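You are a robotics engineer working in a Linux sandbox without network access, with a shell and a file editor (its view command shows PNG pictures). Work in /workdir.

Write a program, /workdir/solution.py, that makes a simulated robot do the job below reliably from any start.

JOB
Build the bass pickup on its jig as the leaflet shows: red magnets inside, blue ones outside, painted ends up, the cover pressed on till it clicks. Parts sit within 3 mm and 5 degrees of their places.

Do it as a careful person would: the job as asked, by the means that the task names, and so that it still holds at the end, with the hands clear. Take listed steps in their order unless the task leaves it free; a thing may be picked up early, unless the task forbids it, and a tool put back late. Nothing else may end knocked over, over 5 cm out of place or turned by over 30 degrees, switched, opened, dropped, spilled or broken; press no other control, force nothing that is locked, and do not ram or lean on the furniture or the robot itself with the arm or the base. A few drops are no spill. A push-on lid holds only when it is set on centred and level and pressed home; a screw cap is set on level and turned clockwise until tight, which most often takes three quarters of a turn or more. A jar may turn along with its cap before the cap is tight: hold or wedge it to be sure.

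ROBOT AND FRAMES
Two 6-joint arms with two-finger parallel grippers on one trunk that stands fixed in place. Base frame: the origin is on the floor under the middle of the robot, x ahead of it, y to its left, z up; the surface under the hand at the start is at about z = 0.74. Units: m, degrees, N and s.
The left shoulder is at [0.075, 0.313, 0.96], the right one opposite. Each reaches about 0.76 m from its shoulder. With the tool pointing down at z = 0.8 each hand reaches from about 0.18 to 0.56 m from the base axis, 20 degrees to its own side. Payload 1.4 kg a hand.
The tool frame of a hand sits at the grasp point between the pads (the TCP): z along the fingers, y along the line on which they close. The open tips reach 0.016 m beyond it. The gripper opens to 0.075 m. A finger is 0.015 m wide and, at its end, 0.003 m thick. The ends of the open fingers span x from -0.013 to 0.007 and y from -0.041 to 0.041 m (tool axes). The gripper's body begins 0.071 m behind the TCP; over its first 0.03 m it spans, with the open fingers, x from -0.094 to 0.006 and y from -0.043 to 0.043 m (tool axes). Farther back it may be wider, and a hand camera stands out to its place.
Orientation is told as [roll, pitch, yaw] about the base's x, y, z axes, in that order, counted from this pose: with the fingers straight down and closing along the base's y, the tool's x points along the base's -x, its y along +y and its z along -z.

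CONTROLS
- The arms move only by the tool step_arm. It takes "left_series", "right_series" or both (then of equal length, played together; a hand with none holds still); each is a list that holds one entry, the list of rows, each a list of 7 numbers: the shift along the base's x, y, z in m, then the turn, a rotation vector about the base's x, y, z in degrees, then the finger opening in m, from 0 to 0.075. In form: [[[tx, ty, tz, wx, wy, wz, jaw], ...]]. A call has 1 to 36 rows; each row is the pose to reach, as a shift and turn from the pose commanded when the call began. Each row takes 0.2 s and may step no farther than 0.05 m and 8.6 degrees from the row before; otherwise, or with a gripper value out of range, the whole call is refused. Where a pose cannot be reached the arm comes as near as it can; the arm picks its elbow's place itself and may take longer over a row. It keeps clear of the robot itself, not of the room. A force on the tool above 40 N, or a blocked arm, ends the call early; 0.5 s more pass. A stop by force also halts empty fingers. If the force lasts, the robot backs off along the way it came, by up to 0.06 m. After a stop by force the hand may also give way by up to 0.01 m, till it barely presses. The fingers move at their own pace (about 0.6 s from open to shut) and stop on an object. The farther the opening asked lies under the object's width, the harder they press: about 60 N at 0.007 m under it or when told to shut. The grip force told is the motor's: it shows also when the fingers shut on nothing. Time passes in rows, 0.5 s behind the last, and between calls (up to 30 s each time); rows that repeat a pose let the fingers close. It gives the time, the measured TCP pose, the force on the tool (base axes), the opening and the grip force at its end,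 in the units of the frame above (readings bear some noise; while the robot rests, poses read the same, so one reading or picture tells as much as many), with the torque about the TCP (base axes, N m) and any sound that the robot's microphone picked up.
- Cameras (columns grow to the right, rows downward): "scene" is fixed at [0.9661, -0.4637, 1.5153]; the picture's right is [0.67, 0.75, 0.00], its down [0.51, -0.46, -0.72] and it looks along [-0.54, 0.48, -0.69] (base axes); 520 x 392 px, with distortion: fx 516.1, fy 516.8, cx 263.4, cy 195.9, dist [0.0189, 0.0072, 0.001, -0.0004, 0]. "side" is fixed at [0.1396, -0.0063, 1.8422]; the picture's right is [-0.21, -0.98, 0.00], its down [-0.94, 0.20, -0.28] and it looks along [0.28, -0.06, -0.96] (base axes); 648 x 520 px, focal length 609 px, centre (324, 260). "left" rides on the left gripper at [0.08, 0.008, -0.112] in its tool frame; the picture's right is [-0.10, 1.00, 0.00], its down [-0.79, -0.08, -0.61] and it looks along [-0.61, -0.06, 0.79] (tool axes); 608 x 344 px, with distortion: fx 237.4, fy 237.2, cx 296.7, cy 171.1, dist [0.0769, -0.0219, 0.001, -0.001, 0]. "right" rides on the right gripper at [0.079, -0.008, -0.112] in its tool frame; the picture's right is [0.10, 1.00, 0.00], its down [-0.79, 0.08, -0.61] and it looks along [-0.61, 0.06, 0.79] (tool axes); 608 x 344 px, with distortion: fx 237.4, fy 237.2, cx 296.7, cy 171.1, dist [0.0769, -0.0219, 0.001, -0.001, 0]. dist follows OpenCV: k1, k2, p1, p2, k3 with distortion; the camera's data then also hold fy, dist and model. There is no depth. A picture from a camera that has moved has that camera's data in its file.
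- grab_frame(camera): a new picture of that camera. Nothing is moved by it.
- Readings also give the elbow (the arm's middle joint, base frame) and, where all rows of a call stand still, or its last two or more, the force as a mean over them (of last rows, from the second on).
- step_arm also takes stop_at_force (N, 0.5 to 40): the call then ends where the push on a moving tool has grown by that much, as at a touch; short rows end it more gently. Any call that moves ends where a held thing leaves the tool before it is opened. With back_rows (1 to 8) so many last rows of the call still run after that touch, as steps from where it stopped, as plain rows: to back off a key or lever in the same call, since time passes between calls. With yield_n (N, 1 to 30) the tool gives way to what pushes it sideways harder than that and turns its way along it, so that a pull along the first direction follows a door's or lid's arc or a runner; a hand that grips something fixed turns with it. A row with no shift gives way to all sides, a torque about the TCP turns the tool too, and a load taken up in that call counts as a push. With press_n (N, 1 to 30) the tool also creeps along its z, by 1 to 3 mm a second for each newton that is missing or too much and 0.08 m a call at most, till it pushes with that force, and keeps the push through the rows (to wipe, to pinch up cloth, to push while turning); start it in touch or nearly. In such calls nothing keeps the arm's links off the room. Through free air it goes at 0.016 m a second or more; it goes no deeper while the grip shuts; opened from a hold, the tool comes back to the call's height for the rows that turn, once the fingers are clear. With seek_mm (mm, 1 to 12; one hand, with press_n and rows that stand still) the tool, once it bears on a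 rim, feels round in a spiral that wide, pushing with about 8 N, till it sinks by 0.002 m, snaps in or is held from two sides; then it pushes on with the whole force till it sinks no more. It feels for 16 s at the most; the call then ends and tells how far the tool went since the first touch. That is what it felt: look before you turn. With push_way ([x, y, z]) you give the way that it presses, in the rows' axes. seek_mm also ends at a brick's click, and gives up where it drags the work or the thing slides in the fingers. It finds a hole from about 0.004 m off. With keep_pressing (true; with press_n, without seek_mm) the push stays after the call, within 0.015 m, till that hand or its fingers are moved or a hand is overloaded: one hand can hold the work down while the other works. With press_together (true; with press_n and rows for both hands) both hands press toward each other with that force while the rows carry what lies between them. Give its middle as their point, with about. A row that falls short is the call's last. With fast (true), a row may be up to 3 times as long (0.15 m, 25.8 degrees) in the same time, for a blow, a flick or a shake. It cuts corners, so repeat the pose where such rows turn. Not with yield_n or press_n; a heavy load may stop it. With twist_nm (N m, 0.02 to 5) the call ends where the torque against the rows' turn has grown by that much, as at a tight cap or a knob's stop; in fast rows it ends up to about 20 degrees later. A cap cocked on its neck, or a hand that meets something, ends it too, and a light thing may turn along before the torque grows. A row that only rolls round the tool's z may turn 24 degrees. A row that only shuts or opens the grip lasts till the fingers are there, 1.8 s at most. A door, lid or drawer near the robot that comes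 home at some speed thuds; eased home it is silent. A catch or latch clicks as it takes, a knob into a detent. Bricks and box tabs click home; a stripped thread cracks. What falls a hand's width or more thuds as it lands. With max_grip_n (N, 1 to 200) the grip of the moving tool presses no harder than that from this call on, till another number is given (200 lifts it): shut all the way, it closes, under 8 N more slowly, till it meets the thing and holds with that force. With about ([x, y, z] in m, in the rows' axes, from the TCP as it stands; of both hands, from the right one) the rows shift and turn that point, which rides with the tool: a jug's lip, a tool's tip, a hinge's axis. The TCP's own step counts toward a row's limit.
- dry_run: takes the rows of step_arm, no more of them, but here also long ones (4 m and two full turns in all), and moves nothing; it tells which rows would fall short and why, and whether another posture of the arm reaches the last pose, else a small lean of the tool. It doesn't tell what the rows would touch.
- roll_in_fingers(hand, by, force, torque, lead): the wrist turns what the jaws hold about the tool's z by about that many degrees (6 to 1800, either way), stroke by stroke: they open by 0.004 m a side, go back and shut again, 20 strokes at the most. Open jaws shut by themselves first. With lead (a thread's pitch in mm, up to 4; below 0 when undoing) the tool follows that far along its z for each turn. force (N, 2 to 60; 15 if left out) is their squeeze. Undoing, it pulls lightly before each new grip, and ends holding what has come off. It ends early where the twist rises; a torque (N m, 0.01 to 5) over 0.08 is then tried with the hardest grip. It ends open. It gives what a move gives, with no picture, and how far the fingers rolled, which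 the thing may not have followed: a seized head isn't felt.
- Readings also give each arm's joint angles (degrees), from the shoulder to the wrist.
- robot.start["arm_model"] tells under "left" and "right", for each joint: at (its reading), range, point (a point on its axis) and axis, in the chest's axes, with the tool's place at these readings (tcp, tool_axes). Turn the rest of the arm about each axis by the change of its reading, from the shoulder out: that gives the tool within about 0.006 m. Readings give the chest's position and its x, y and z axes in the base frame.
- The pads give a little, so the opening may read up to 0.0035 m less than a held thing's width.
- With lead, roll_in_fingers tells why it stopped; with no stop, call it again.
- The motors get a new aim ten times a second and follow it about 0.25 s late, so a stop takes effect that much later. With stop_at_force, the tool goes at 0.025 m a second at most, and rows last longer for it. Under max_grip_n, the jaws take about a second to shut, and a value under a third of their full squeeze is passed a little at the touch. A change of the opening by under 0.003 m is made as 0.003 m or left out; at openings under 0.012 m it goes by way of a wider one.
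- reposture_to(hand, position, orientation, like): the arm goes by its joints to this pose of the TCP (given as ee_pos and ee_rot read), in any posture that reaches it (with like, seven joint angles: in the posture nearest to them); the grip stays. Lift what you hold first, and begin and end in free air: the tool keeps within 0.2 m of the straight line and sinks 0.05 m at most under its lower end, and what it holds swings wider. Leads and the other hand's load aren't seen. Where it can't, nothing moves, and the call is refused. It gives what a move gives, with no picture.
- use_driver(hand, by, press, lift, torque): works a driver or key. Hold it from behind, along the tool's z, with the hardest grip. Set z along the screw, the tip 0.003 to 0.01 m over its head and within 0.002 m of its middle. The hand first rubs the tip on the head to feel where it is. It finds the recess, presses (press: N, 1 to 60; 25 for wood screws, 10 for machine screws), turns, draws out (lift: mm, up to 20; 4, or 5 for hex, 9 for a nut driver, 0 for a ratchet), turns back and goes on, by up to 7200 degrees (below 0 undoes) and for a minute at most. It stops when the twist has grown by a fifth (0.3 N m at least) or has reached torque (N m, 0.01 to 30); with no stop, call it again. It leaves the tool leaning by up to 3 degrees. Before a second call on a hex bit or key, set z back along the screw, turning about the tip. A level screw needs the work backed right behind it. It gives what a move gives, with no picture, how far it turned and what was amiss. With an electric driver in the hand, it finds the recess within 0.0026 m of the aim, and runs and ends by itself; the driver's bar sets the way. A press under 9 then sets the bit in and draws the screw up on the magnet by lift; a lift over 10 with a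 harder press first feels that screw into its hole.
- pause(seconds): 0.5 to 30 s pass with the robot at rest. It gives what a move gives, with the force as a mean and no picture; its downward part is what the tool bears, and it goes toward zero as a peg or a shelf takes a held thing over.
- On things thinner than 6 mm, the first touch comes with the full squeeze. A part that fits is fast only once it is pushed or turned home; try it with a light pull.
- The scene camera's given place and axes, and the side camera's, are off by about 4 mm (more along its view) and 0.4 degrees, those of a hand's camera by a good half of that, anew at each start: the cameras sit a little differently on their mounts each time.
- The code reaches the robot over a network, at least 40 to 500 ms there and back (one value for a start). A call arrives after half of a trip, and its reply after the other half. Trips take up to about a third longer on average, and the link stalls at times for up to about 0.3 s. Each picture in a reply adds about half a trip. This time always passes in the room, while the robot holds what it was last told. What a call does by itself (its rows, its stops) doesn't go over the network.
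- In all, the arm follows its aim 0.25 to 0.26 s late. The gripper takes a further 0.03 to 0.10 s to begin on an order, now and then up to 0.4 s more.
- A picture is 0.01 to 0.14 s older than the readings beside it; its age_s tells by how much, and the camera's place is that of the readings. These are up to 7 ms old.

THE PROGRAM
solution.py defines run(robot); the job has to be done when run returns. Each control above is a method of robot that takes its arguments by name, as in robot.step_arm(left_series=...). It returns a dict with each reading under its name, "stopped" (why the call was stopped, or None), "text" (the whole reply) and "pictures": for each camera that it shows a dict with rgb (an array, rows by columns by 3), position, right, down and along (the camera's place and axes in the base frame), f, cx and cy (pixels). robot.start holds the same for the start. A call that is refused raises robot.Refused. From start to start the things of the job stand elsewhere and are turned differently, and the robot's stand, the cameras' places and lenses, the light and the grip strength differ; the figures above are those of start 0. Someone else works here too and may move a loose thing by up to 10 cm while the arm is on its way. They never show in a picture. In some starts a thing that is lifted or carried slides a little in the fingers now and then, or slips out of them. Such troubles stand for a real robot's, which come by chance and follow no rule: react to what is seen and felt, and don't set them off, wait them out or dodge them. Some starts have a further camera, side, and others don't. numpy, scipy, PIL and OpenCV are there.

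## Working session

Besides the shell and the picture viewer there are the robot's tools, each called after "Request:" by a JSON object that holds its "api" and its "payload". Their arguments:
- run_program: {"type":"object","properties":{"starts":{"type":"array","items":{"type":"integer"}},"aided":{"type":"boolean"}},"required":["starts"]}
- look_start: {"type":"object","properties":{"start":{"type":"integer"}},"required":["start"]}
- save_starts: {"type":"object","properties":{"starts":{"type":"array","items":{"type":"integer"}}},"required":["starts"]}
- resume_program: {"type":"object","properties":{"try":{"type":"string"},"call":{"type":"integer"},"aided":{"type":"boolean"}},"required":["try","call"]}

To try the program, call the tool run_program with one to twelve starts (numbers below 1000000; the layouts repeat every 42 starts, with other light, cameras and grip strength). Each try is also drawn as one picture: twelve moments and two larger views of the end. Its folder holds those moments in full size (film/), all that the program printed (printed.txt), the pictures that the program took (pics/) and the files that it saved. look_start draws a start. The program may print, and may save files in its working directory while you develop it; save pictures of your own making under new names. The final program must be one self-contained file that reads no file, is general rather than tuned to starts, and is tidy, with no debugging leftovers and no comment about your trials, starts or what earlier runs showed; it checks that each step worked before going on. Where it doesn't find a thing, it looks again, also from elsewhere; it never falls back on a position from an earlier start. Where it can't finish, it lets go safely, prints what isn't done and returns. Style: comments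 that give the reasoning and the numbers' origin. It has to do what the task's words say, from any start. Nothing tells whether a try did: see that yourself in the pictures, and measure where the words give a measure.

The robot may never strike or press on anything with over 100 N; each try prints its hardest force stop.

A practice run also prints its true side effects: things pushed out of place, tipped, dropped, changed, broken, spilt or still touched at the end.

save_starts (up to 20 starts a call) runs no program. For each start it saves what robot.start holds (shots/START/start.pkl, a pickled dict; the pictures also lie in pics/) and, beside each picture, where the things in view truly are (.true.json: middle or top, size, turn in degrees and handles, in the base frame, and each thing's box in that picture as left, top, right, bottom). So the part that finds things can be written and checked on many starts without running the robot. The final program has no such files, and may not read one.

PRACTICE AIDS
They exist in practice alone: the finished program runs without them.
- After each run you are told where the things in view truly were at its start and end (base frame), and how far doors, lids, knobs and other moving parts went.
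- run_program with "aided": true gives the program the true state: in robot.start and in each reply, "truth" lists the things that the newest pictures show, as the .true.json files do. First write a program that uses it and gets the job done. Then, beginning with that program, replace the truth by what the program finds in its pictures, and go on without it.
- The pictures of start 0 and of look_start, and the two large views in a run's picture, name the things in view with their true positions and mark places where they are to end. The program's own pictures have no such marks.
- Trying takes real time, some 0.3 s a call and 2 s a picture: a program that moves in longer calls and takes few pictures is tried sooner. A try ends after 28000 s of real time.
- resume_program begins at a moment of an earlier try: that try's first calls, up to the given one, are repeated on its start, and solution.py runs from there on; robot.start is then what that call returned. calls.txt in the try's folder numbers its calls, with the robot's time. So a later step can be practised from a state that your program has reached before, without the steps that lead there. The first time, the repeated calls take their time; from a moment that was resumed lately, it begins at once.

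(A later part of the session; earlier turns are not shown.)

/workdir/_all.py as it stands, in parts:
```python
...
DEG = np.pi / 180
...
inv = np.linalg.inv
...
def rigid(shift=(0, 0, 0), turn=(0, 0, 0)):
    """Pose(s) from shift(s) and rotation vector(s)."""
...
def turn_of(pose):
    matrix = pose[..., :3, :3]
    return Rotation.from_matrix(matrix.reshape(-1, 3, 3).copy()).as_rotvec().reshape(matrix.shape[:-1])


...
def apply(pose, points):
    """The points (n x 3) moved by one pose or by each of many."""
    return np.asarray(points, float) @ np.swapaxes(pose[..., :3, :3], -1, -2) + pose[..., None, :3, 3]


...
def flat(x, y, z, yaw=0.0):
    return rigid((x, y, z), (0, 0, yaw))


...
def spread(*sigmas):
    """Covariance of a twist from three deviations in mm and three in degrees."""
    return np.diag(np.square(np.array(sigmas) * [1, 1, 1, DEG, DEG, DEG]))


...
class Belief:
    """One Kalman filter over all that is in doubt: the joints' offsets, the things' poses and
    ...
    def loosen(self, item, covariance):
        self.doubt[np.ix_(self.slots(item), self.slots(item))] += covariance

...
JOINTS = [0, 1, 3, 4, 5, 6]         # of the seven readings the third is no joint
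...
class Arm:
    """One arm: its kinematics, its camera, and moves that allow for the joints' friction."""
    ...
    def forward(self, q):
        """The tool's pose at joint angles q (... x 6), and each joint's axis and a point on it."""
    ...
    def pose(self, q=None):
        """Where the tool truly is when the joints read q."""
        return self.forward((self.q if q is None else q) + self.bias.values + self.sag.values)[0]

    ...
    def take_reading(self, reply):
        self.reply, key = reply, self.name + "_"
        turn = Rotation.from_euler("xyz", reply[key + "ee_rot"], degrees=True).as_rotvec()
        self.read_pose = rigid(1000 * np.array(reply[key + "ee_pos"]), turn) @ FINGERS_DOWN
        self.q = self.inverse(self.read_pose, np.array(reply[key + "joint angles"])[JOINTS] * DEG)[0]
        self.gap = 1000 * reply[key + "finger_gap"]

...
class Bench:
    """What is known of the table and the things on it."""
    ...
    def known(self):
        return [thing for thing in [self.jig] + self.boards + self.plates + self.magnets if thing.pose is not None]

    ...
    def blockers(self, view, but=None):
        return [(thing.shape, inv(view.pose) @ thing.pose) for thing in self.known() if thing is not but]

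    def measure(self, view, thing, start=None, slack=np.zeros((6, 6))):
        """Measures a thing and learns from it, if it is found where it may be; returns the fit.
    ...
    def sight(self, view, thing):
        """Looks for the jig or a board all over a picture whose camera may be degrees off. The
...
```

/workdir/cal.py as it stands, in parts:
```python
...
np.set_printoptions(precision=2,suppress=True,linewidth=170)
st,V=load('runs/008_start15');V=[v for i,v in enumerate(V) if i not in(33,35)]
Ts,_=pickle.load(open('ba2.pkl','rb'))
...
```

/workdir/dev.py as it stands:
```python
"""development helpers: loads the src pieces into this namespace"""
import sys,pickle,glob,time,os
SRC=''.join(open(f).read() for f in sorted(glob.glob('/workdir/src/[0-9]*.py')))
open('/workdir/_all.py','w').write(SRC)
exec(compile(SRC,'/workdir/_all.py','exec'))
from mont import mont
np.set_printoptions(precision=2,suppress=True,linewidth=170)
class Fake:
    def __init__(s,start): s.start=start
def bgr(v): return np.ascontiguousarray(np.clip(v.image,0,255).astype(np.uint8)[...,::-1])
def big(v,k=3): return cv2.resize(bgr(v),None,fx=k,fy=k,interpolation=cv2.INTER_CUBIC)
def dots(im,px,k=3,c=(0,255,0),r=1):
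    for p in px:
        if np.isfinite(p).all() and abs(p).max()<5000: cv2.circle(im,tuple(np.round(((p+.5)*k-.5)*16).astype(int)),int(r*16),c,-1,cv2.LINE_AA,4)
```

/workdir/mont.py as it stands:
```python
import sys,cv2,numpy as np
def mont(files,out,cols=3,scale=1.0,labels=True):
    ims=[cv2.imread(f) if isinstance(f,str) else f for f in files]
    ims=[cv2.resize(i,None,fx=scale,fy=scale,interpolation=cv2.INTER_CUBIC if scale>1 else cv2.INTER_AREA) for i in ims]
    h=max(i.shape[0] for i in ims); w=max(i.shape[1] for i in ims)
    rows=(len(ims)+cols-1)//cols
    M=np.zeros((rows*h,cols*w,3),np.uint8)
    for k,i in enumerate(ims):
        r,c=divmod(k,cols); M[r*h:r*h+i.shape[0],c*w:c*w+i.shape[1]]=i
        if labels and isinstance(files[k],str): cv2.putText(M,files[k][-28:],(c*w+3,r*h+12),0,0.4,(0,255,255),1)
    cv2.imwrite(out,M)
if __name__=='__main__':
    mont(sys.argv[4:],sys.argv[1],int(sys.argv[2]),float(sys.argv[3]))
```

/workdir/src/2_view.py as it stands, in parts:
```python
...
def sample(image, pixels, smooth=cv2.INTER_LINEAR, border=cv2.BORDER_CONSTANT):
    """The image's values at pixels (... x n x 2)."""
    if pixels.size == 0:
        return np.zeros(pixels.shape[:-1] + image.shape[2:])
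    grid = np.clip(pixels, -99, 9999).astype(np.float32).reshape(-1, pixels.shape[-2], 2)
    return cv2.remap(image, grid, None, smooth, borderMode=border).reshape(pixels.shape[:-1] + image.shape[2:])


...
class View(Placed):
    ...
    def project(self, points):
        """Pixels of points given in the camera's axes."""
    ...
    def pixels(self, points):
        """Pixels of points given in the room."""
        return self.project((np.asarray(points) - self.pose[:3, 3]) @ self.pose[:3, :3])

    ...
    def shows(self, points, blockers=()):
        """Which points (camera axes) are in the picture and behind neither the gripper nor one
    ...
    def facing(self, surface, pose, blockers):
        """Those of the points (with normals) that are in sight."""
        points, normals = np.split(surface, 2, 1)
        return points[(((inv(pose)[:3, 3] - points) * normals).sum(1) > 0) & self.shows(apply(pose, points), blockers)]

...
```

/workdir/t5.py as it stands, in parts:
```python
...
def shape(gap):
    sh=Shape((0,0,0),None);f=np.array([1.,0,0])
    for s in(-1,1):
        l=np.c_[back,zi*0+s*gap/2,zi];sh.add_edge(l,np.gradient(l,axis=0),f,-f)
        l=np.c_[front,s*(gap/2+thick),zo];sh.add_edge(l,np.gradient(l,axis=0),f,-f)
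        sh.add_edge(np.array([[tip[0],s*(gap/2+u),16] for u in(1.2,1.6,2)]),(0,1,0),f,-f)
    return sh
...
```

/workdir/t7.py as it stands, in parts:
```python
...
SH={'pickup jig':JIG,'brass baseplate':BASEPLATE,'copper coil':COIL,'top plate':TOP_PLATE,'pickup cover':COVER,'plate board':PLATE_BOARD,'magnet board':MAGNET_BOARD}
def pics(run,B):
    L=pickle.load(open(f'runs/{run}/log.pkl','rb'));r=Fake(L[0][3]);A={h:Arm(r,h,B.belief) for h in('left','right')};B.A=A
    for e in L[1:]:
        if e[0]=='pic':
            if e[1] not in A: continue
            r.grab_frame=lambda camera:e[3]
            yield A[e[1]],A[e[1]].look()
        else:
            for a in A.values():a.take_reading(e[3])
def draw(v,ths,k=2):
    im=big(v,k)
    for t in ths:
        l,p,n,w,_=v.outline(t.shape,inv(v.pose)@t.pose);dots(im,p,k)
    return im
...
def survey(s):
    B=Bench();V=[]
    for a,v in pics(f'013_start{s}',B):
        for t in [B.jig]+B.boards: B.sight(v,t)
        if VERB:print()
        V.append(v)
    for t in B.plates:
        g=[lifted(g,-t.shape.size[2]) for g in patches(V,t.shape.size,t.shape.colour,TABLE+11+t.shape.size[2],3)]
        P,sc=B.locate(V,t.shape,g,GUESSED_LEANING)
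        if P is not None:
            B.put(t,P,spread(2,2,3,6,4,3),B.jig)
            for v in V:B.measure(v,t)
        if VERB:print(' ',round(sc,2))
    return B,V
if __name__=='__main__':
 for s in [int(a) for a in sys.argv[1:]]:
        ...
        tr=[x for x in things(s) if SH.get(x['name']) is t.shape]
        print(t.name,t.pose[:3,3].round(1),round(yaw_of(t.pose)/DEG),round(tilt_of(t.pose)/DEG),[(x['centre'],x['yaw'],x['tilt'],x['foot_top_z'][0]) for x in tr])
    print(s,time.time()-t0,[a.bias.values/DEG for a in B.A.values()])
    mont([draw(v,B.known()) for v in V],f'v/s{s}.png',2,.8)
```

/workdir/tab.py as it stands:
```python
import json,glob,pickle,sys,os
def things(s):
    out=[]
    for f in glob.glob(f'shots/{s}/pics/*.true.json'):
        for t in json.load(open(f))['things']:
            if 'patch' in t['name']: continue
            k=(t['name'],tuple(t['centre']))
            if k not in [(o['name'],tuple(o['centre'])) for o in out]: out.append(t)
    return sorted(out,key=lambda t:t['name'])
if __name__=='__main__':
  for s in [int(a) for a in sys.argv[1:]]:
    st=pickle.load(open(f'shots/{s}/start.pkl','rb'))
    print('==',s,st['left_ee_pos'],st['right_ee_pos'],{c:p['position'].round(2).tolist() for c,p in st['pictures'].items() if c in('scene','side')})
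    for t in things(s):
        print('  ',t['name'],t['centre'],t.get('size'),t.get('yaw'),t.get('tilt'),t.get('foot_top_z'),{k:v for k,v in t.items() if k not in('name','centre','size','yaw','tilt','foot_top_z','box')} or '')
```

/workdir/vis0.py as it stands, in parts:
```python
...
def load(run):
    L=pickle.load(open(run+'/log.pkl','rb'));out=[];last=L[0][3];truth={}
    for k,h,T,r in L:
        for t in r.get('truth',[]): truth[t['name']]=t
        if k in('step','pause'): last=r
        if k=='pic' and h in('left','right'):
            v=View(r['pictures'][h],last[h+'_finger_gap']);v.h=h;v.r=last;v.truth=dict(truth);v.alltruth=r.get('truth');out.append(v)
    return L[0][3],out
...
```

```bash
cd /workdir; cat > t8.py <<'E'
from t7 import *
import t7;t7.VERB=False
def truth(run,s):
    L=pickle.load(open(f'runs/{run}/log.pkl','rb'));T={}
    for e in L:
        for t in e[3].get('truth',[]): T[(t['name'],tuple(t['centre']))]=t
    for t in things(s): T.setdefault((t['name'],tuple(t['centre'])),t)
    return list(T.values())
if __name__=='__main__':
  C={};OUT={}
  for s in range(12):
    B=Bench();V=[];T=truth(f'013_start{s}',s)
    for th in [B.jig]+B.boards+B.plates:
        tr=[x for x in T if SH.get(x['name']) is th.shape]
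        if not tr: print(s,'no',th.name);continue
        x=tr[0];lev=x['tilt']==0
        z=x['foot_top_z'][0]*1000 if lev else x['centre'][2]*1000-x['size'][2]*500
        B.put(th,flat(x['centre'][0]*1000,x['centre'][1]*1000,z,x['yaw']*DEG),spread(.3,.3,.3,.1,.1,.3) if lev else spread(1.5,1.5,1.5,x['tilt'],x['tilt'],1))
    print('==',s)
    for a,v in pics(f'013_start{s}',B):
        B.sight(v,B.jig);V.append(v);o=''
        for th in B.known():
            f=B.measure(v,th)
            if f.seen>.2: o+=f' {th.name[:7]} {f.edges:.2f} {f.colour:.2f} z{f.surprise:.0f}|'
        print(o)
        for th in B.known():
            P=inv(v.pose)@th.pose;pts=v.facing(th.shape.skin,P,B.blockers(v,th))
            if len(pts)>5 and (th.shape.colour!='slate' or 1): C.setdefault(th.shape.colour,[]).append(sample(v.tones,v.project(apply(P,pts))))
    print([a.bias.values/DEG for a in B.A.values()])
    mont([draw(v,B.known()) for v in V],f'v/s{s}.png',2,.8)
    OUT[s]=([v.pose for v in V],{t.name:t.pose for t in B.known()})
  pickle.dump((C,OUT),open('reg.pkl','wb'))
  for c in C: print(c);print(np.percentile(np.vstack(C[c]),[2,10,50,90,98],0).T)
E
python3 t8.py
```

```text
== 0
 jig 1.00 1.00 z0| plate b 0.87 0.47 z4| magnet  0.97 0.58 z2| basepla 1.00 0.81 z20| coil 0.99 0.19 z1| top pla 0.88 0.98 z4| cover 0.97 1.00 z3|
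 jig 0.93 1.00 z0| plate b 0.92 0.44 z5| basepla 1.00 0.00 z15| top pla 0.89 0.93 z4| cover 0.99 1.00 z4|
 jig 0.97 1.00 z1| plate b 0.85 0.33 z11| magnet  1.00 0.62 z1| basepla 0.95 0.05 z6| coil 0.99 0.85 z4| top pla 0.80 0.97 z5| cover 0.97 1.00 z3|
 jig 0.93 0.97 z3| magnet  0.97 0.61 z2|
[array([-0.26,  0.76, -1.24,  0.58, -0.12,  1.3 ]), array([-0.12,  1.98, -3.02,  2.65,  0.82,  1.06])]
== 1
 jig 1.00 1.00 z1| plate b 0.91 0.37 z36| magnet  0.96 0.73 z1| basepla 1.00 0.52 z3| top pla 0.89 0.95 z7| cover 0.99 0.99 z2|
 jig 0.81 1.00 z0| plate b 0.88 0.46 z2| basepla 0.98 0.89 z23| top pla 0.92 0.85 z6| cover 0.93 1.00 z2|
 jig 0.93 1.00 z3| plate b 0.92 0.36 z14| magnet  0.95 0.71 z29| basepla 1.00 0.80 z7| coil 0.97 0.83 z10| top pla 0.84 0.93 z8| cover 0.94 0.99 z5|
 jig 0.96 0.99 z3| plate b 1.00 0.50 z5| magnet  0.94 0.72 z15|
[array([-1.61,  0.5 , -0.86,  0.44, -1.97,  4.65]), array([ 0.66, -5.98,  9.03, -9.07, -0.1 , -2.2 ])]
== 2
 jig 0.90 0.99 z8| plate b 0.67 0.23 z12| magnet  0.92 0.54 z5| basepla 1.00 0.91 z14| coil 0.78 0.00 z17|
 jig 0.92 0.99 z13| plate b 0.93 0.29 z9| basepla 1.00 0.44 z8| top pla 0.72 0.97 z15| cover 0.93 1.00 z14|
 jig 1.00 1.00 z0| plate b 0.92 0.27 z4| magnet  0.94 0.62 z1| basepla 1.00 0.64 z1| top pla 0.83 0.98 z5| cover 1.00 0.99 z3|
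 jig 0.97 0.95 z1| plate b 0.94 0.49 z2| magnet  0.90 0.47 z4| cover 1.00 0.99 z1|
[array([-1.71,  4.36, -6.71,  6.85, -0.54, -0.8 ]), array([-0.87,  0.27, -0.43,  0.12, -0.93,  1.62])]
== 3
 jig 0.99 1.00 z2| plate b 0.87 0.50 z0| magnet  0.88 0.69 z2| basepla 1.00 0.99 z1| coil 0.87 0.91 z1| top pla 0.86 0.97 z3| cover 1.00 1.00 z2|
 jig 0.93 1.00 z1| plate b 0.85 0.42 z2| basepla 1.00 0.00 z1| top pla 0.85 0.98 z1| cover 0.97 1.00 z1|
 jig 0.99 1.00 z1| plate b 0.90 0.47 z5| magnet  0.82 0.62 z1| basepla 0.94 0.03 z3| coil 0.95 0.42 z2| top pla 0.72 0.95 z2| cover 0.91 0.98 z1|
 jig 0.96 0.99 z1| plate b 1.00 0.66 z2| magnet  0.83 0.69 z3|
[array([-0.73,  2.2 , -3.18,  2.46, -0.54,  0.55]), array([-0.03,  0.42, -0.66, -0.19, -0.19,  0.46])]
== 4
 jig 0.97 1.00 z0| plate b 0.80 0.55 z25| magnet  0.92 0.84 z1| basepla 0.99 0.64 z3| top pla 0.98 0.99 z6| cover 0.99 1.00 z2|
 jig 1.00 1.00 z4| plate b 0.93 0.73 z7| basepla 0.99 0.96 z3| top pla 0.91 0.89 z3| cover 0.99 1.00 z2|
 jig 1.00 1.00 z0| plate b 0.88 0.61 z2| magnet  1.00 0.80 z5| basepla 0.97 0.68 z9| coil 1.00 0.70 z1| top pla 0.90 0.95 z1| cover 0.98 1.00 z2|
 jig 0.99 0.99 z0| plate b 0.94 0.80 z3| magnet  0.98 0.78 z3| coil 1.00 0.68 z1| top pla 0.87 0.92 z3| cover 0.99 0.99 z2|
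[array([-0.09,  1.27, -1.87,  1.17,  0.53,  0.81]), array([ 0.11, -0.79,  1.17, -1.76, -0.56, -3.2 ])]
== 5
 jig 0.99 0.99 z1| plate b 0.62 0.60 z35| magnet  0.93 0.90 z2| basepla 1.00 1.00 z2| top pla 0.82 0.96 z8| cover 1.00 0.98 z5|
 jig 0.49 0.97 z1| plate b 0.97 0.66 z15| basepla 0.99 0.90 z4| top pla 0.94 0.94 z9| cover 0.99 1.00 z3|
 jig 1.00 1.00 z0| plate b 0.81 0.48 z3| magnet  0.97 0.78 z4| basepla 0.92 0.37 z14| coil 0.93 0.98 z3| top pla 0.80 0.92 z6| cover 0.83 0.95 z5|
 jig 0.91 0.98 z3| plate b 0.96 0.88 z5| magnet  0.92 0.77 z6| coil 0.93 0.50 z2| cover 0.80 0.94 z5|
[array([-0.14,  1.73, -2.52,  1.96,  0.41,  0.66]), array([-0.18, -0.27,  0.24, -0.45,  0.22,  2.34])]
== 6
 jig 1.00 1.00 z0| plate b 0.83 0.56 z25| magnet  0.99 0.85 z2| basepla 1.00 0.86 z13| top pla 1.00 1.00 z13| cover 1.00 1.00 z1|
 jig 0.83 1.00 z4| plate b 0.95 0.66 z3| basepla 0.98 0.61 z5| top pla 0.93 0.87 z2| cover 0.99 1.00 z2|
 jig 1.00 1.00 z1| plate b 0.87 0.68 z4| magnet  0.97 0.81 z4| basepla 0.98 0.30 z5| coil 1.00 0.04 z0| top pla 0.84 0.97 z1| cover 0.99 1.00 z2|
 jig 0.98 1.00 z0| plate b 0.99 0.86 z3| magnet  1.00 0.77 z3| coil 0.98 0.98 z0|
[array([-0.75,  1.68, -2.69,  2.28, -0.95, -0.82]), array([-0.38, -1.8 ,  2.75, -2.95, -0.33,  4.13])]
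== 7
 jig 1.00 1.00 z0| plate b 0.79 0.74 z20| magnet  1.00 0.86 z10| basepla 0.87 0.94 z13| coil 0.98 0.81 z2| top pla 0.91 0.94 z3| cover 0.99 0.93 z6|
 jig 0.91 1.00 z1| plate b 0.99 0.78 z14| basepla 1.00 0.84 z12| top pla 0.88 0.90 z2| cover 1.00 0.97 z1|
 jig 0.99 0.99 z1| plate b 0.90 0.62 z8| magnet  0.99 0.77 z10| basepla 0.95 0.00 z6| coil 0.99 0.28 z2| top pla 0.92 0.80 z7| cover 0.96 0.98 z2|
 jig 0.95 0.98 z0| magnet  1.00 0.80 z2| coil 0.96 0.98 z1|
[array([-1.14, -0.12,  0.41, -0.72, -1.39,  2.34]), array([-1.13, -1.84,  2.77, -2.93, -2.85, -0.98])]
== 8
 jig 1.00 1.00 z0| plate b 0.71 0.54 z7| magnet  0.94 0.74 z4| basepla 0.98 0.84 z3| coil 0.98 0.92 z3| top pla 0.85 0.96 z23| cover 0.93 0.99 z10|
 jig 0.94 1.00 z2| plate b 0.83 0.61 z16| magnet  0.82 0.78 z8| basepla 1.00 0.99 z18| top pla 0.75 0.92 z1| cover 0.92 1.00 z2|
 jig 1.00 1.00 z0| plate b 0.89 0.55 z6| magnet  0.94 0.76 z42| coil 1.00 0.98 z9| top pla 0.86 0.91 z3| cover 0.99 0.99 z2|
 jig 0.95 0.99 z1| magnet  0.98 0.80 z3| coil 0.97 0.21 z2|
[array([ 0.49,  1.67, -2.66,  2.21,  1.63, -2.52]), array([ 0.21, -1.01,  1.19, -1.49,  0.28, -3.88])]
== 9
 jig 0.99 1.00 z4| plate b 0.97 0.34 z2| magnet  0.88 0.72 z4| basepla 1.00 0.99 z1| coil 0.96 0.18 z2| top pla 0.90 0.98 z3| cover 0.82 1.00 z1|
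 jig 0.94 1.00 z1| plate b 0.95 0.47 z4| basepla 1.00 0.76 z7| top pla 0.74 0.89 z8| cover 0.77 0.99 z16|
 jig 0.99 1.00 z1| plate b 0.87 0.56 z6| magnet  0.96 0.80 z3| basepla 0.94 0.50 z5| coil 0.97 0.47 z1| top pla 0.78 0.97 z5| cover 0.92 1.00 z5|
 jig 0.98 0.98 z1| plate b 1.00 0.84 z2| magnet  0.99 0.74 z9|
[array([ 0.01, -0.1 ,  0.03, -0.72, -0.07, -0.65]), array([-0.07,  2.06, -3.22,  2.47,  0.66,  0.77])]
== 10
 jig 0.97 1.00 z1| plate b 0.97 0.55 z13| magnet  0.90 0.66 z3| basepla 0.97 0.92 z10| coil 0.84 0.08 z2| top pla 0.82 0.87 z3| cover 0.81 1.00 z4|
 jig 0.91 1.00 z0| plate b 0.99 0.52 z6| basepla 1.00 0.58 z14| top pla 0.72 0.78 z1| cover 0.80 1.00 z4|
 jig 1.00 0.98 z3| plate b 0.96 0.54 z6| magnet  1.00 0.73 z5| basepla 0.99 0.59 z1| coil 1.00 0.99 z1| top pla 0.80 0.91 z1| cover 0.93 0.99 z1|
 jig 0.98 0.99 z1| magnet  0.99 0.75 z3| coil 1.00 0.92 z1|
[array([ 0.07, -2.26,  3.46, -3.68, -0.01, -0.33]), array([ 0.18, -1.01,  1.38, -1.8 ,  0.01, -2.24])]
== 11
 jig 1.00 1.00 z1| plate b 0.65 0.19 z7| magnet  0.73 0.57 z9| basepla 1.00 0.70 z6| coil 0.98 0.02 z2| top pla 0.82 1.00 z14| cover 0.99 1.00 z2|
 jig 0.93 1.00 z2| plate b 1.00 0.61 z1| top pla 0.82 0.99 z3| cover 0.97 1.00 z3|
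 jig 0.95 0.99 z1| plate b 0.89 0.55 z9| magnet  0.93 0.67 z4| basepla 0.96 0.23 z2| coil 1.00 0.97 z2| top pla 0.69 0.95 z3| cover 0.97 0.99 z3|
 jig 0.94 0.97 z3| plate b 0.98 0.61 z1| magnet  0.91 0.59 z4| top pla 0.71 0.86 z7|
[array([-1.34,  2.6 , -4.05,  3.52, -1.67,  1.41]), array([-0.22,  3.06, -4.53,  3.8 , -0.85, -6.25])]
grey
[[-0.23 -0.21 -0.19 -0.14 -0.12]
 [ 0.26  0.29  0.34  0.38  0.4 ]
 [-0.5  -0.38 -0.05  0.19  0.33]]
slate
[[-0.39 -0.37 -0.32 -0.2  -0.15]
 [ 0.26  0.32  0.43  0.47  0.49]
 [-0.77 -0.42 -0.15  0.11  0.32]]
brass
[[-0.14 -0.11 -0.05  0.04  0.07]
 [-0.57 -0.5  -0.34 -0.07  0.1 ]
 [-0.27 -0.16  0.21  0.41  0.47]]
copper
[[-0.05  0.05  0.18  0.29  0.34]
 [-0.23 -0.19 -0.07  0.12  0.21]
 [-0.44 -0.31 -0.06  0.2   0.37]]
black
[[-0.29 -0.23 -0.16 -0.12 -0.1 ]
 [ 0.22  0.27  0.33  0.38  0.42]
 [-1.18 -1.1  -0.95 -0.85 -0.69]]
cream
[[-0.19 -0.18 -0.16 -0.14 -0.13]
 [ 0.21  0.22  0.25  0.28  0.29]
 [ 0.25  0.3   0.37  0.43  0.46]]
```

```bash
cd /workdir; cat > t9.py <<'E'
from t8 import *
def reg(run,s,show=True):
    B=Bench();T=truth(run,s);R=[]
    for th in [B.jig]+B.boards+B.plates:
        tr=[x for x in T if SH.get(x['name']) is th.shape]
        x=tr[0];lev=x['tilt']==0
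        z=x['foot_top_z'][0]*1000 if lev else x['centre'][2]*1000-x['size'][2]*500
        B.put(th,flat(x['centre'][0]*1000,x['centre'][1]*1000,z,x['yaw']*DEG),spread(.3,.3,.3,.1,.1,.3) if lev else spread(1.5,1.5,1.5,x['tilt'],x['tilt'],1))
    for a,v in pics(run,B):
        B.belief.loosen(v,spread(3,3,3,.6,.6,.6))
        B.sight(v,B.jig) or B.sight(v,B.boards[0]) or B.sight(v,B.boards[1])
        n=sum(B.measure(v,th).good for th in B.known())
        true=v.pose@inv(a.mount);read=a.forward(a.q)[0]
        if n<2: continue
        R.append((a.name,a.q.copy(),true,read))
        if show: print(s,a.name[0],n,np.round(a.q/DEG),'dp',((true-read)[:3,3]).round(1),'drot',(turn_of(true@inv(read))/DEG).round(1))
    return R,B
if __name__=='__main__':
    D={}
    D[15]=reg('008_start15',15)[0]
    for s in range(12): D[s]=reg(f'013_start{s}',s)[0]
    pickle.dump(D,open('err.pkl','wb'))
E
python3 t9.py
```

```text
15 l 6 [ 8. 20. 80. 80. 91.  8.] dp [ 3.1 -1.4  0.6] drot [ 0.6 -1.9 -2.3]
15 l 6 [21. 31. 78. 72. 90. 21.] dp [ 2.3 -0.8 -0.2] drot [ 0.2 -2.  -2.1]
15 l 5 [25. 45. 79. 38. 97. 23.] dp [ 0.1 -1.4  1.5] drot [ 0.7 -1.9 -1.8]
15 l 3 [31. 44. 85. 27. 96. 11.] dp [ 0.5 -1.8  0.8] drot [ 0.9 -2.1 -1.5]
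15 l 3 [ 29.  47.  77.  45.  73. -59.] dp [ 1.  -5.3  0.3] drot [ 0.2 -2.8 -2. ]
15 l 3 [ 30.  48.  75.  44.  82. -29.] dp [ 1.8 -2.5  0.5] drot [ 0.3 -2.5 -1.8]
15 l 4 [21. 49. 72. 58. 90. 67.] dp [ 0.8 -2.1 -1.3] drot [ 0.3 -2.3 -1.9]
15 l 3 [15. 43. 86. 38. 94. 15.] dp [-0.6 -2.9  0.6] drot [ 0.9 -1.8 -2. ]
15 l 4 [ 5. 53. 69. 63. 77. 63.] dp [-0.2 -0.7 -2.1] drot [ 0.4 -2.5 -2.2]
15 l 3 [ 16.  45.  82.  47.  83. -43.] dp [ 2.1 -1.2 -1.5] drot [-0.1 -2.3 -2.1]
15 l 4 [  9.  41.  89.  46.  61. -79.] dp [ 0.1 -4.   0.1] drot [ 0.9 -2.9 -1.8]
15 l 3 [ 5. 42. 85. 43. 90.  4.] dp [-0.  -2.4  1.1] drot [ 1.  -2.1 -2.2]
15 l 3 [ 5. 63. 51. 75. 90.  4.] dp [ 0.9 -1.4 -2.7] drot [ 0.3 -2.1 -2.4]
15 l 2 [-5. 45. 88. 49. 81. 84.] dp [-1.9 -0.7 -3.3] drot [ 2.2 -2.3 -2.2]
15 l 3 [  4.  40.  90.  45.  71. -74.] dp [-1.1  2.2  4.4] drot [ 1.8 -2.7 -1.2]
15 l 4 [ -1.  35. 100.  45.  89.  -2.] dp [ 1.2 -1.2 -0.9] drot [ 0.7 -2.3 -2.5]
15 l 3 [-16.  30. 114.  41.  77.  72.] dp [-2.6 -0.2 -1.1] drot [ 1.6 -2.4 -2.4]
15 l 2 [  5.  24. 118.  39.  80. -85.] dp [1.3 8.6 0.1] drot [ 1.2 -2.9 -2. ]
15 l 3 [ -7.  24. 118.  37.  99.  82.] dp [-1.4 -1.6  1.6] drot [ 1.1 -1.8 -2.3]
15 l 3 [ -4.  22. 121.  14.  98.  16.] dp [-1.1  1.   3.5] drot [ 2.4 -1.7 -1.5]
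15 l 5 [  1.  20. 124.  12.  83. -16.] dp [0.6 0.8 3.4] drot [ 1.8 -2.6 -1.3]
15 l 5 [-10.   4. 102.  75.  89. -10.] dp [ 1.7  0.8 -0.4] drot [ 0.8 -2.4 -2.5]
15 r 5 [22. 27. 71. 82. 90. 22.] dp [ 3.  -4.3 -0.3] drot [-1.2  1.1  0.1]
15 r 5 [27. 37. 69. 75. 90. 27.] dp [ 3.2 -5.2 -0.4] drot [-1.5  1.3  0. ]
15 r 3 [17. 51. 70. 50. 92. 17.] dp [-0.5 -1.6 -0.9] drot [-0.9  1.4  0.2]
15 r 2 [ 25.  60.  54.  69.  98. -64.] dp [ 2.1 -5.   0.3] drot [-0.9  1.3 -0.1]
15 r 2 [ 23.  75.  25.  81.  96. -40.] dp [-2.1 -3.3 -0.5] drot [-0.9  0.9  0.3]
15 r 5 [  24.   32.  119.    1.   92. -117.] dp [ 1.5 -2.4 -6.4] drot [-1.2  1.9  0.1]
15 r 3 [ 28.  67.  46.  66. 121. -23.] dp [ 1.6 -2.1  0.8] drot [-1.1  1.   0.3]
15 r 2 [ 40.  59.  67.  69. 115.  -9.] dp [ 4.7 -4.9  0.8] drot [-1.5  0.7  0.2]
15 r 5 [ 45.  43.  98.  17. 106. -99.] dp [ 5.  -8.3 -5.7] drot [-2.1  1.6 -0.1]
15 r 2 [ 44.  78.  19.  82. 103. -55.] dp [-0.3 -9.6 -1.2] drot [-1.9  0.7  0.4]
0 l 6 [24. 44. 59. 85. 86. 23.] dp [ 2.9 -0.1  1.1] drot [0.5 0.3 1.6]
0 l 4 [-4. 41. 68. 82. 90. -3.] dp [ 2.8 -0.  -2.6] drot [-0.4 -0.1  1.6]
0 r 6 [23. 45. 57. 86. 87. 23.] dp [ 3.3 -5.5  0. ] drot [-1.8  1.2 -0.9]
0 r 2 [-4. 42. 67. 82. 90. -3.] dp [ 0.5  2.3 -0.8] drot [-0.6  1.5 -1.3]
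1 l 6 [24. 44. 59. 86. 87. 24.] dp [2.7 0.6 0.5] drot [-1.   0.9  6.5]
1 l 5 [-4. 41. 67. 82. 90. -4.] dp [ 3.6  2.1 -0.1] drot [-1.3  0.   6.6]
1 r 7 [24. 44. 58. 86. 87. 23.] dp [-1.   7.5 -2.9] drot [ 2.9 -5.7  2.9]
1 r 3 [-4. 41. 67. 82. 90. -3.] dp [ 3.8 -1.5 -4.7] drot [ 0.1 -6.   2.9]
2 l 3 [24. 44. 58. 81. 87. 23.] dp [ 1.7 21.9  0.6] drot [1.  4.4 0.5]
2 l 5 [-4. 41. 67. 82. 90. -3.] dp [1.  5.2 3.6] drot [-1.6  5.   1.2]
2 r 6 [23. 45. 58. 86. 86. 23.] dp [ 2.7 -2.9 -0.2] drot [ 0.5  0.5 -2.6]
2 r 4 [-4. 41. 68. 82. 90. -4.] dp [ 2.5  0.  -0.4] drot [ 0.8 -0.2 -2.8]
3 l 7 [23. 44. 58. 86. 86. 22.] dp [ 3.9  5.3 -0.3] drot [0.4 1.8 1.3]
3 l 4 [-4. 41. 67. 82. 90. -3.] dp [ 2.8 -0.2 -1.2] drot [-0.9  1.2  1.5]
3 r 6 [23. 45. 58. 86. 87. 23.] dp [ 3.9 -3.4 -0. ] drot [ 0.4 -0.2 -0.1]
3 r 3 [-4. 41. 68. 81. 90. -3.] dp [ 4.9  2.3 -4.2] drot [ 0.7 -0.5 -0.5]
4 l 6 [23. 45. 59. 85. 87. 23.] dp [ 3.2  2.4 -0.6] drot [1.2 0.3 0.7]
4 l 5 [-4. 41. 68. 82. 91. -4.] dp [ 3.1  0.5 -2.8] drot [-0.   0.6  0.9]
4 r 7 [24. 45. 57. 86. 87. 23.] dp [ 2.   1.6 -0.6] drot [ 1.5 -1.1  3.3]
4 r 6 [-4. 41. 68. 82. 90. -3.] dp [ 1.7 -0.8 -1.3] drot [ 1.1 -1.6  3.1]
5 l 6 [23. 44. 58. 86. 87. 23.] dp [2.7 3.4 0.2] drot [1.4 0.8 0.6]
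5 l 5 [-4. 41. 67. 82. 90. -3.] dp [ 2.6 -0.4 -2.3] drot [-0.2  1.4  0.8]
5 r 7 [24. 45. 58. 86. 87. 23.] dp [ 2.2 -0.9  0.5] drot [-0.6 -0.3 -2.4]
5 r 5 [-4. 42. 66. 83. 90. -4.] dp [0.9 0.8 0. ] drot [-0.5 -0.8 -2.6]
6 l 6 [24. 45. 58. 85. 86. 23.] dp [2.4 4.4 0.7] drot [-0.2  1.7 -0.1]
6 l 5 [-4. 41. 67. 82. 90. -4.] dp [ 4.3  1.3 -3.9] drot [-2.3  1.3 -0. ]
6 r 6 [24. 44. 58. 86. 87. 22.] dp [ 2.   3.5 -1.3] drot [ 0.3 -1.6 -4.5]
6 r 4 [-4. 41. 68. 82. 90. -3.] dp [ 1.7  0.4 -1.6] drot [-0.4 -2.2 -4.6]
7 l 7 [24. 45. 58. 86. 87. 23.] dp [ 1.9  2.  -1. ] drot [-1.  -0.   3.5]
7 l 5 [-4. 41. 68. 82. 90. -4.] dp [ 2.4  0.7 -1.1] drot [-1.  -0.4  4.1]
7 r 6 [24. 45. 58. 86. 87. 23.] dp [ 1.2  1.7 -0.7] drot [ 3.4 -0.7 -0.5]
7 r 3 [-4. 41. 68. 82. 90. -3.] dp [ 1.3 -0.8 -0.3] drot [ 3.  -2.5 -0.8]
8 l 7 [23. 44. 59. 85. 87. 23.] dp [3.  5.7 1. ] drot [ 2.1  0.6 -3.2]
8 l 6 [-4. 42. 68. 82. 90. -3.] dp [1.  0.2 1. ] drot [ 0.7  1.2 -3.3]
8 r 6 [24. 45. 57. 86. 86. 23.] dp [ 2.3 -1.2 -0.5] drot [ 0.7 -1.5  4.3]
8 r 2 [-4. 41. 68. 82. 90. -3.] dp [ 0.  -2.6  2. ] drot [ 0.5 -1.4  3.9]
9 l 6 [24. 44. 57. 87. 87. 23.] dp [ 2.6 -1.5  0.5] drot [-0.1 -0.6 -0.7]
9 l 5 [-4. 41. 68. 82. 90. -3.] dp [ 3.4  1.7 -2.7] drot [-0.8 -0.9 -0.7]
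9 r 7 [23. 45. 58. 86. 87. 22.] dp [ 3.6 -3.2 -0.2] drot [-1.7  1.  -0.6]
9 r 3 [-4. 41. 67. 82. 90. -3.] dp [1.3 0.6 0.5] drot [-0.3  1.  -0.9]
10 l 6 [23. 45. 58. 86. 87. 23.] dp [ 1.8 -2.5 -1.8] drot [-0.8 -2.5 -0.4]
10 l 5 [-4. 41. 68. 82. 90. -3.] dp [ 1.  1. -2.] drot [-0.2 -2.6 -0.4]
10 r 7 [24. 45. 57. 86. 87. 23.] dp [ 1.9  1.1 -1.1] drot [ 0.7 -1.5  2.5]
10 r 3 [-4. 42. 67. 82. 91. -3.] dp [ 1.6 -1.7 -0. ] drot [ 0.7 -1.5  2.4]
11 l 6 [24. 45. 58. 86. 87. 23.] dp [2.9 5.3 2.1] drot [-0.2  2.7  2.8]
11 l 4 [-4. 41. 68. 82. 90. -4.] dp [ 2.7 -0.1  0.4] drot [-1.9  2.   3.4]
11 r 6 [24. 44. 58. 85. 87. 23.] dp [ 3.1 -7.  -0.3] drot [0.4 2.6 6. ]
11 r 4 [-4. 42. 68. 82. 90. -3.] dp [ 3.3  2.5 -3.3] drot [3.  2.1 5.7]
```

```bash
cd /workdir; cat > t10.py <<'E'
from dev import *
for s in (1,2,11):
    L=pickle.load(open(f'runs/013_start{s}/log.pkl','rb'));r=Fake(L[0][3]);B=Belief()
    for h in('left','right'):
        a=Arm(r,h,B)
        for e in L:
            if e[0]=='step' and e[1]==h:
                a.take_reading(e[3]);print(s,h,a.q/DEG-np.array(e[3][h+'_joint angles'])[JOINTS],np.array(e[3][h+'_elbow'])*1000-a.forward(a.q)[2][2])
D=pickle.load(open('err.pkl','rb'))
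# fit models to run 008
from scipy.optimize import least_squares
L=pickle.load(open(f'runs/008_start15/log.pkl','rb'));r=Fake(L[0][3])
for h in('left','right'):
    a=Arm(r,h,Belief());R=[x for x in D[15] if x[0]==h];Q=np.array([x[1] for x in R]);T=np.array([x[2] for x in R])
    def model(p):
        P=a.forward(Q+p[:6])[0];P[:,:3,:3]=rigid(turn=p[6:9])[:3,:3]@P[:,:3,:3]@rigid(turn=p[12:15])[:3,:3];P[:,:3,3]+=p[9:12];return P
    for name,sg in (('joints',[2]*6+[1e-3]*9),('turn+shift',[1e-3]*6+[3]*3+[200]*3+[1e-3]*3),('turn+joints',[.4]*6+[3]*3+[1e-3]*6),('all',[.4]*6+[3]*3+[100]*3+[.3]*3)):
        sg=np.array(sg)*DEG
        def res(u):
            P=model(u*sg);return np.r_[((T-P)[:,:3,3]/1.5).ravel(),(turn_of(T@inv(P))/(.35*DEG)).ravel(),u]
        u=least_squares(res,np.zeros(15),loss='soft_l1').x;P=model(u*sg)
        print(h,name,'pos',(T-P)[:,:3,3].std(0),'rot',(turn_of(T@inv(P))/DEG).std(0),(u*sg/DEG)[:9],(u*sg)[9:12])
E
python3 t10.py
```

```text
1 left [-0.02 -0.09  0.14 -0.18  0.    0.01] [ 0.67 -0.01 -0.11]
1 left [-0.04 -0.05  0.08 -0.04  0.1  -0.05] [-0.02 -0.33 -0.28]
1 right [-0.09 -0.03  0.04 -0.06 -0.06 -0.01] [0.03 0.08 0.4 ]
1 right [-0.01 -0.06  0.01 -0.08  0.02  0.05] [ 0.18  0.45 -0.58]
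1 right [ 0.06 -0.02 -0.08  0.01 -0.02  0.  ] [ 0.19 -0.05 -0.1 ]
2 left [-0.05 -0.04  0.01  0.01 -0.02  0.02] [ 0.    0.4  -0.08]
2 left [-0.02 -0.02  0.05  0.05 -0.02 -0.05] [-0.19 -0.14  0.24]
2 right [-0.03 -0.01 -0.1   0.04 -0.02 -0.06] [0.35 0.05 0.78]
2 right [-0.03  0.02  0.01 -0.06 -0.02 -0.01] [ 0.64 -0.38  0.26]
2 right [ 0.06 -0.06  0.03  0.04  0.08  0.  ] [-0.25 -0.02  0.28]
11 left [ 0.02  0.13 -0.23  0.15 -0.02  0.07] [-0.15 -0.09  0.12]
11 left [-0.03 -0.1   0.13 -0.04 -0.04 -0.05] [ 0.29 -0.18 -0.41]
11 right [ 0.02 -0.07 -0.03  0.07  0.05 -0.1 ] [ 0.18 -0.3   0.58]
11 right [ 0.03 -0.17  0.24 -0.17 -0.   -0.01] [ 0.1  -0.45 -0.05]
11 right [ 0.    0.02  0.01 -0.02 -0.05 -0.05] [0.03 0.46 0.36]
left joints pos [1.18 2.36 2.1 ] rot [0.42 0.27 0.25] [ 0.67 -1.42  2.38 -2.93  1.05 -1.55  0.   -0.    0.  ] [-0. -0.  0.]
left turn+shift pos [1.41 2.63 1.88] rot [0.66 0.36 0.36] [ 0.   -0.   -0.   -0.    0.   -0.    0.82 -2.28 -2.04] [ 0.44 -1.14  0.14]
left turn+joints pos [1.21 2.47 1.65] rot [0.51 0.23 0.28] [ 0.45 -0.32  0.5  -0.81  0.49 -1.47  0.29 -1.47 -0.21] [-0. -0.  0.]
left all pos [1.   2.43 1.34] rot [0.44 0.21 0.28] [ 0.12  0.09  0.27 -1.51  0.47 -1.33  0.42 -0.95 -0.26] [-3.96 -1.57  1.89]
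right joints pos [1.53 2.75 1.42] rot [0.25 0.42 0.18] [-0.36  1.43 -2.16  2.22  0.63 -0.52 -0.    0.    0.  ] [0. 0. 0.]
right turn+shift pos [2.17 2.47 2.44] rot [0.4  0.36 0.17] [-0.    0.    0.    0.    0.    0.   -1.29  1.17  0.14] [ 1.84 -4.26 -0.62]
right turn+joints pos [1.8  2.53 2.02] rot [0.37 0.32 0.15] [-0.52  0.35 -0.4   0.55  0.24  0.16 -0.88  0.85  0.82] [0. 0. 0.]
right all pos [1.73 1.67 0.78] rot [0.18 0.25 0.15] [-0.06  0.28 -0.    1.76  0.16  0.22 -0.41 -0.43  0.44] [ 7.94 -0.26  0.15]
```

```bash
cd /workdir
cat > t11.py <<'E'
from t7 import *
C,OUT=pickle.load(open('reg.pkl','rb'))
W=[];rng=np.random.default_rng(0);RB={'red':[],'blue':[]}
from t8 import truth
for s in range(12):
    B=Bench();T=truth(f'013_start{s}',s);jig=OUT[s][1]['jig']
    for (a,v),P in zip(pics(f'013_start{s}',B),OUT[s][0]):
        v.pose=P
        pts=np.c_[rng.uniform(-230,90,3000),rng.uniform(-360,360,3000),np.zeros(3000)]+jig[:3,3]
        ok=v.shows(apply(inv(P),pts))
        for n,Q in OUT[s][1].items():
            sh=[t for t in [B.jig]+B.boards+B.plates if t.name==n][0].shape
            ok&=(abs(apply(inv(Q),pts)[:,:2])>sh.size[:2]/2+22).any(1)
        W.append(sample(v.tones,v.pixels(pts[ok]))[:300])
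        for t in T:
            if t['name'] in('short magnet','tall magnet') and t['tilt']==0:
                p=np.array(t['centre'])*1000+[0,0,t['size'][2]*500];p=p+np.array([[0,0,0],[1.5,0,0],[-1.5,0,0],[0,1.5,0],[0,-1.5,0]])
                if v.shows(apply(inv(P),p)).all(): RB['red' if 'tall' in t['name'] else 'blue'].append(sample(v.tones,v.pixels(p)))
C['wood']=W;C.update(RB);pickle.dump(C,open('col.pkl','wb'))
cols=dict(wood=(60,110,150),grey=(128,128,128),slate=(200,120,50),brass=(0,220,255),copper=(30,60,255),cream=(220,255,255),black=(170,0,170),red=(255,0,255),blue=(255,0,0))
ims=[]
for (i,j) in((0,1),(1,2),(0,2)):
    im=np.zeros((640,640,3),np.uint8)
    f=lambda u:int(320+u*400)
    for u in np.arange(-.8,.81,.1):
        cv2.line(im,(f(u),0),(f(u),640),(50,50,50));cv2.line(im,(0,f(-u)),(640,f(-u)),(50,50,50));cv2.putText(im,f'{u:.1f}',(f(u)-10,632),0,.3,(255,255,255));cv2.putText(im,f'{u:.1f}',(0,f(-u)),0,.3,(255,255,255))
    for c in cols:
        for p in np.vstack(C[c]): 
            if max(abs(p[i]),abs(p[j]))<.79: im[f(-p[j]),f(p[i])]=cols[c]
    ims.append(im)
mont(ims,'v/a.png',3)
for c in('wood','red','blue'): print(c);print(np.percentile(np.vstack(C[c]),[2,10,50,90,98],0).T)
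E
python3 t11.py
```

```text
wood
[[-0.05 -0.03 -0.    0.04  0.07]
 [-0.07 -0.04  0.01  0.05  0.08]
 [-0.4  -0.19 -0.03  0.07  0.13]]
red
[[ 0.42  0.56  0.75  0.93  0.99]
 [ 0.14  0.2   0.26  0.32  0.36]
 [-1.   -0.92 -0.69 -0.48 -0.3 ]]
blue
[[-0.74 -0.67 -0.56 -0.45 -0.41]
 [ 0.76  0.79  0.89  0.99  1.05]
 [-0.67 -0.49 -0.32 -0.19 -0.15]]
```

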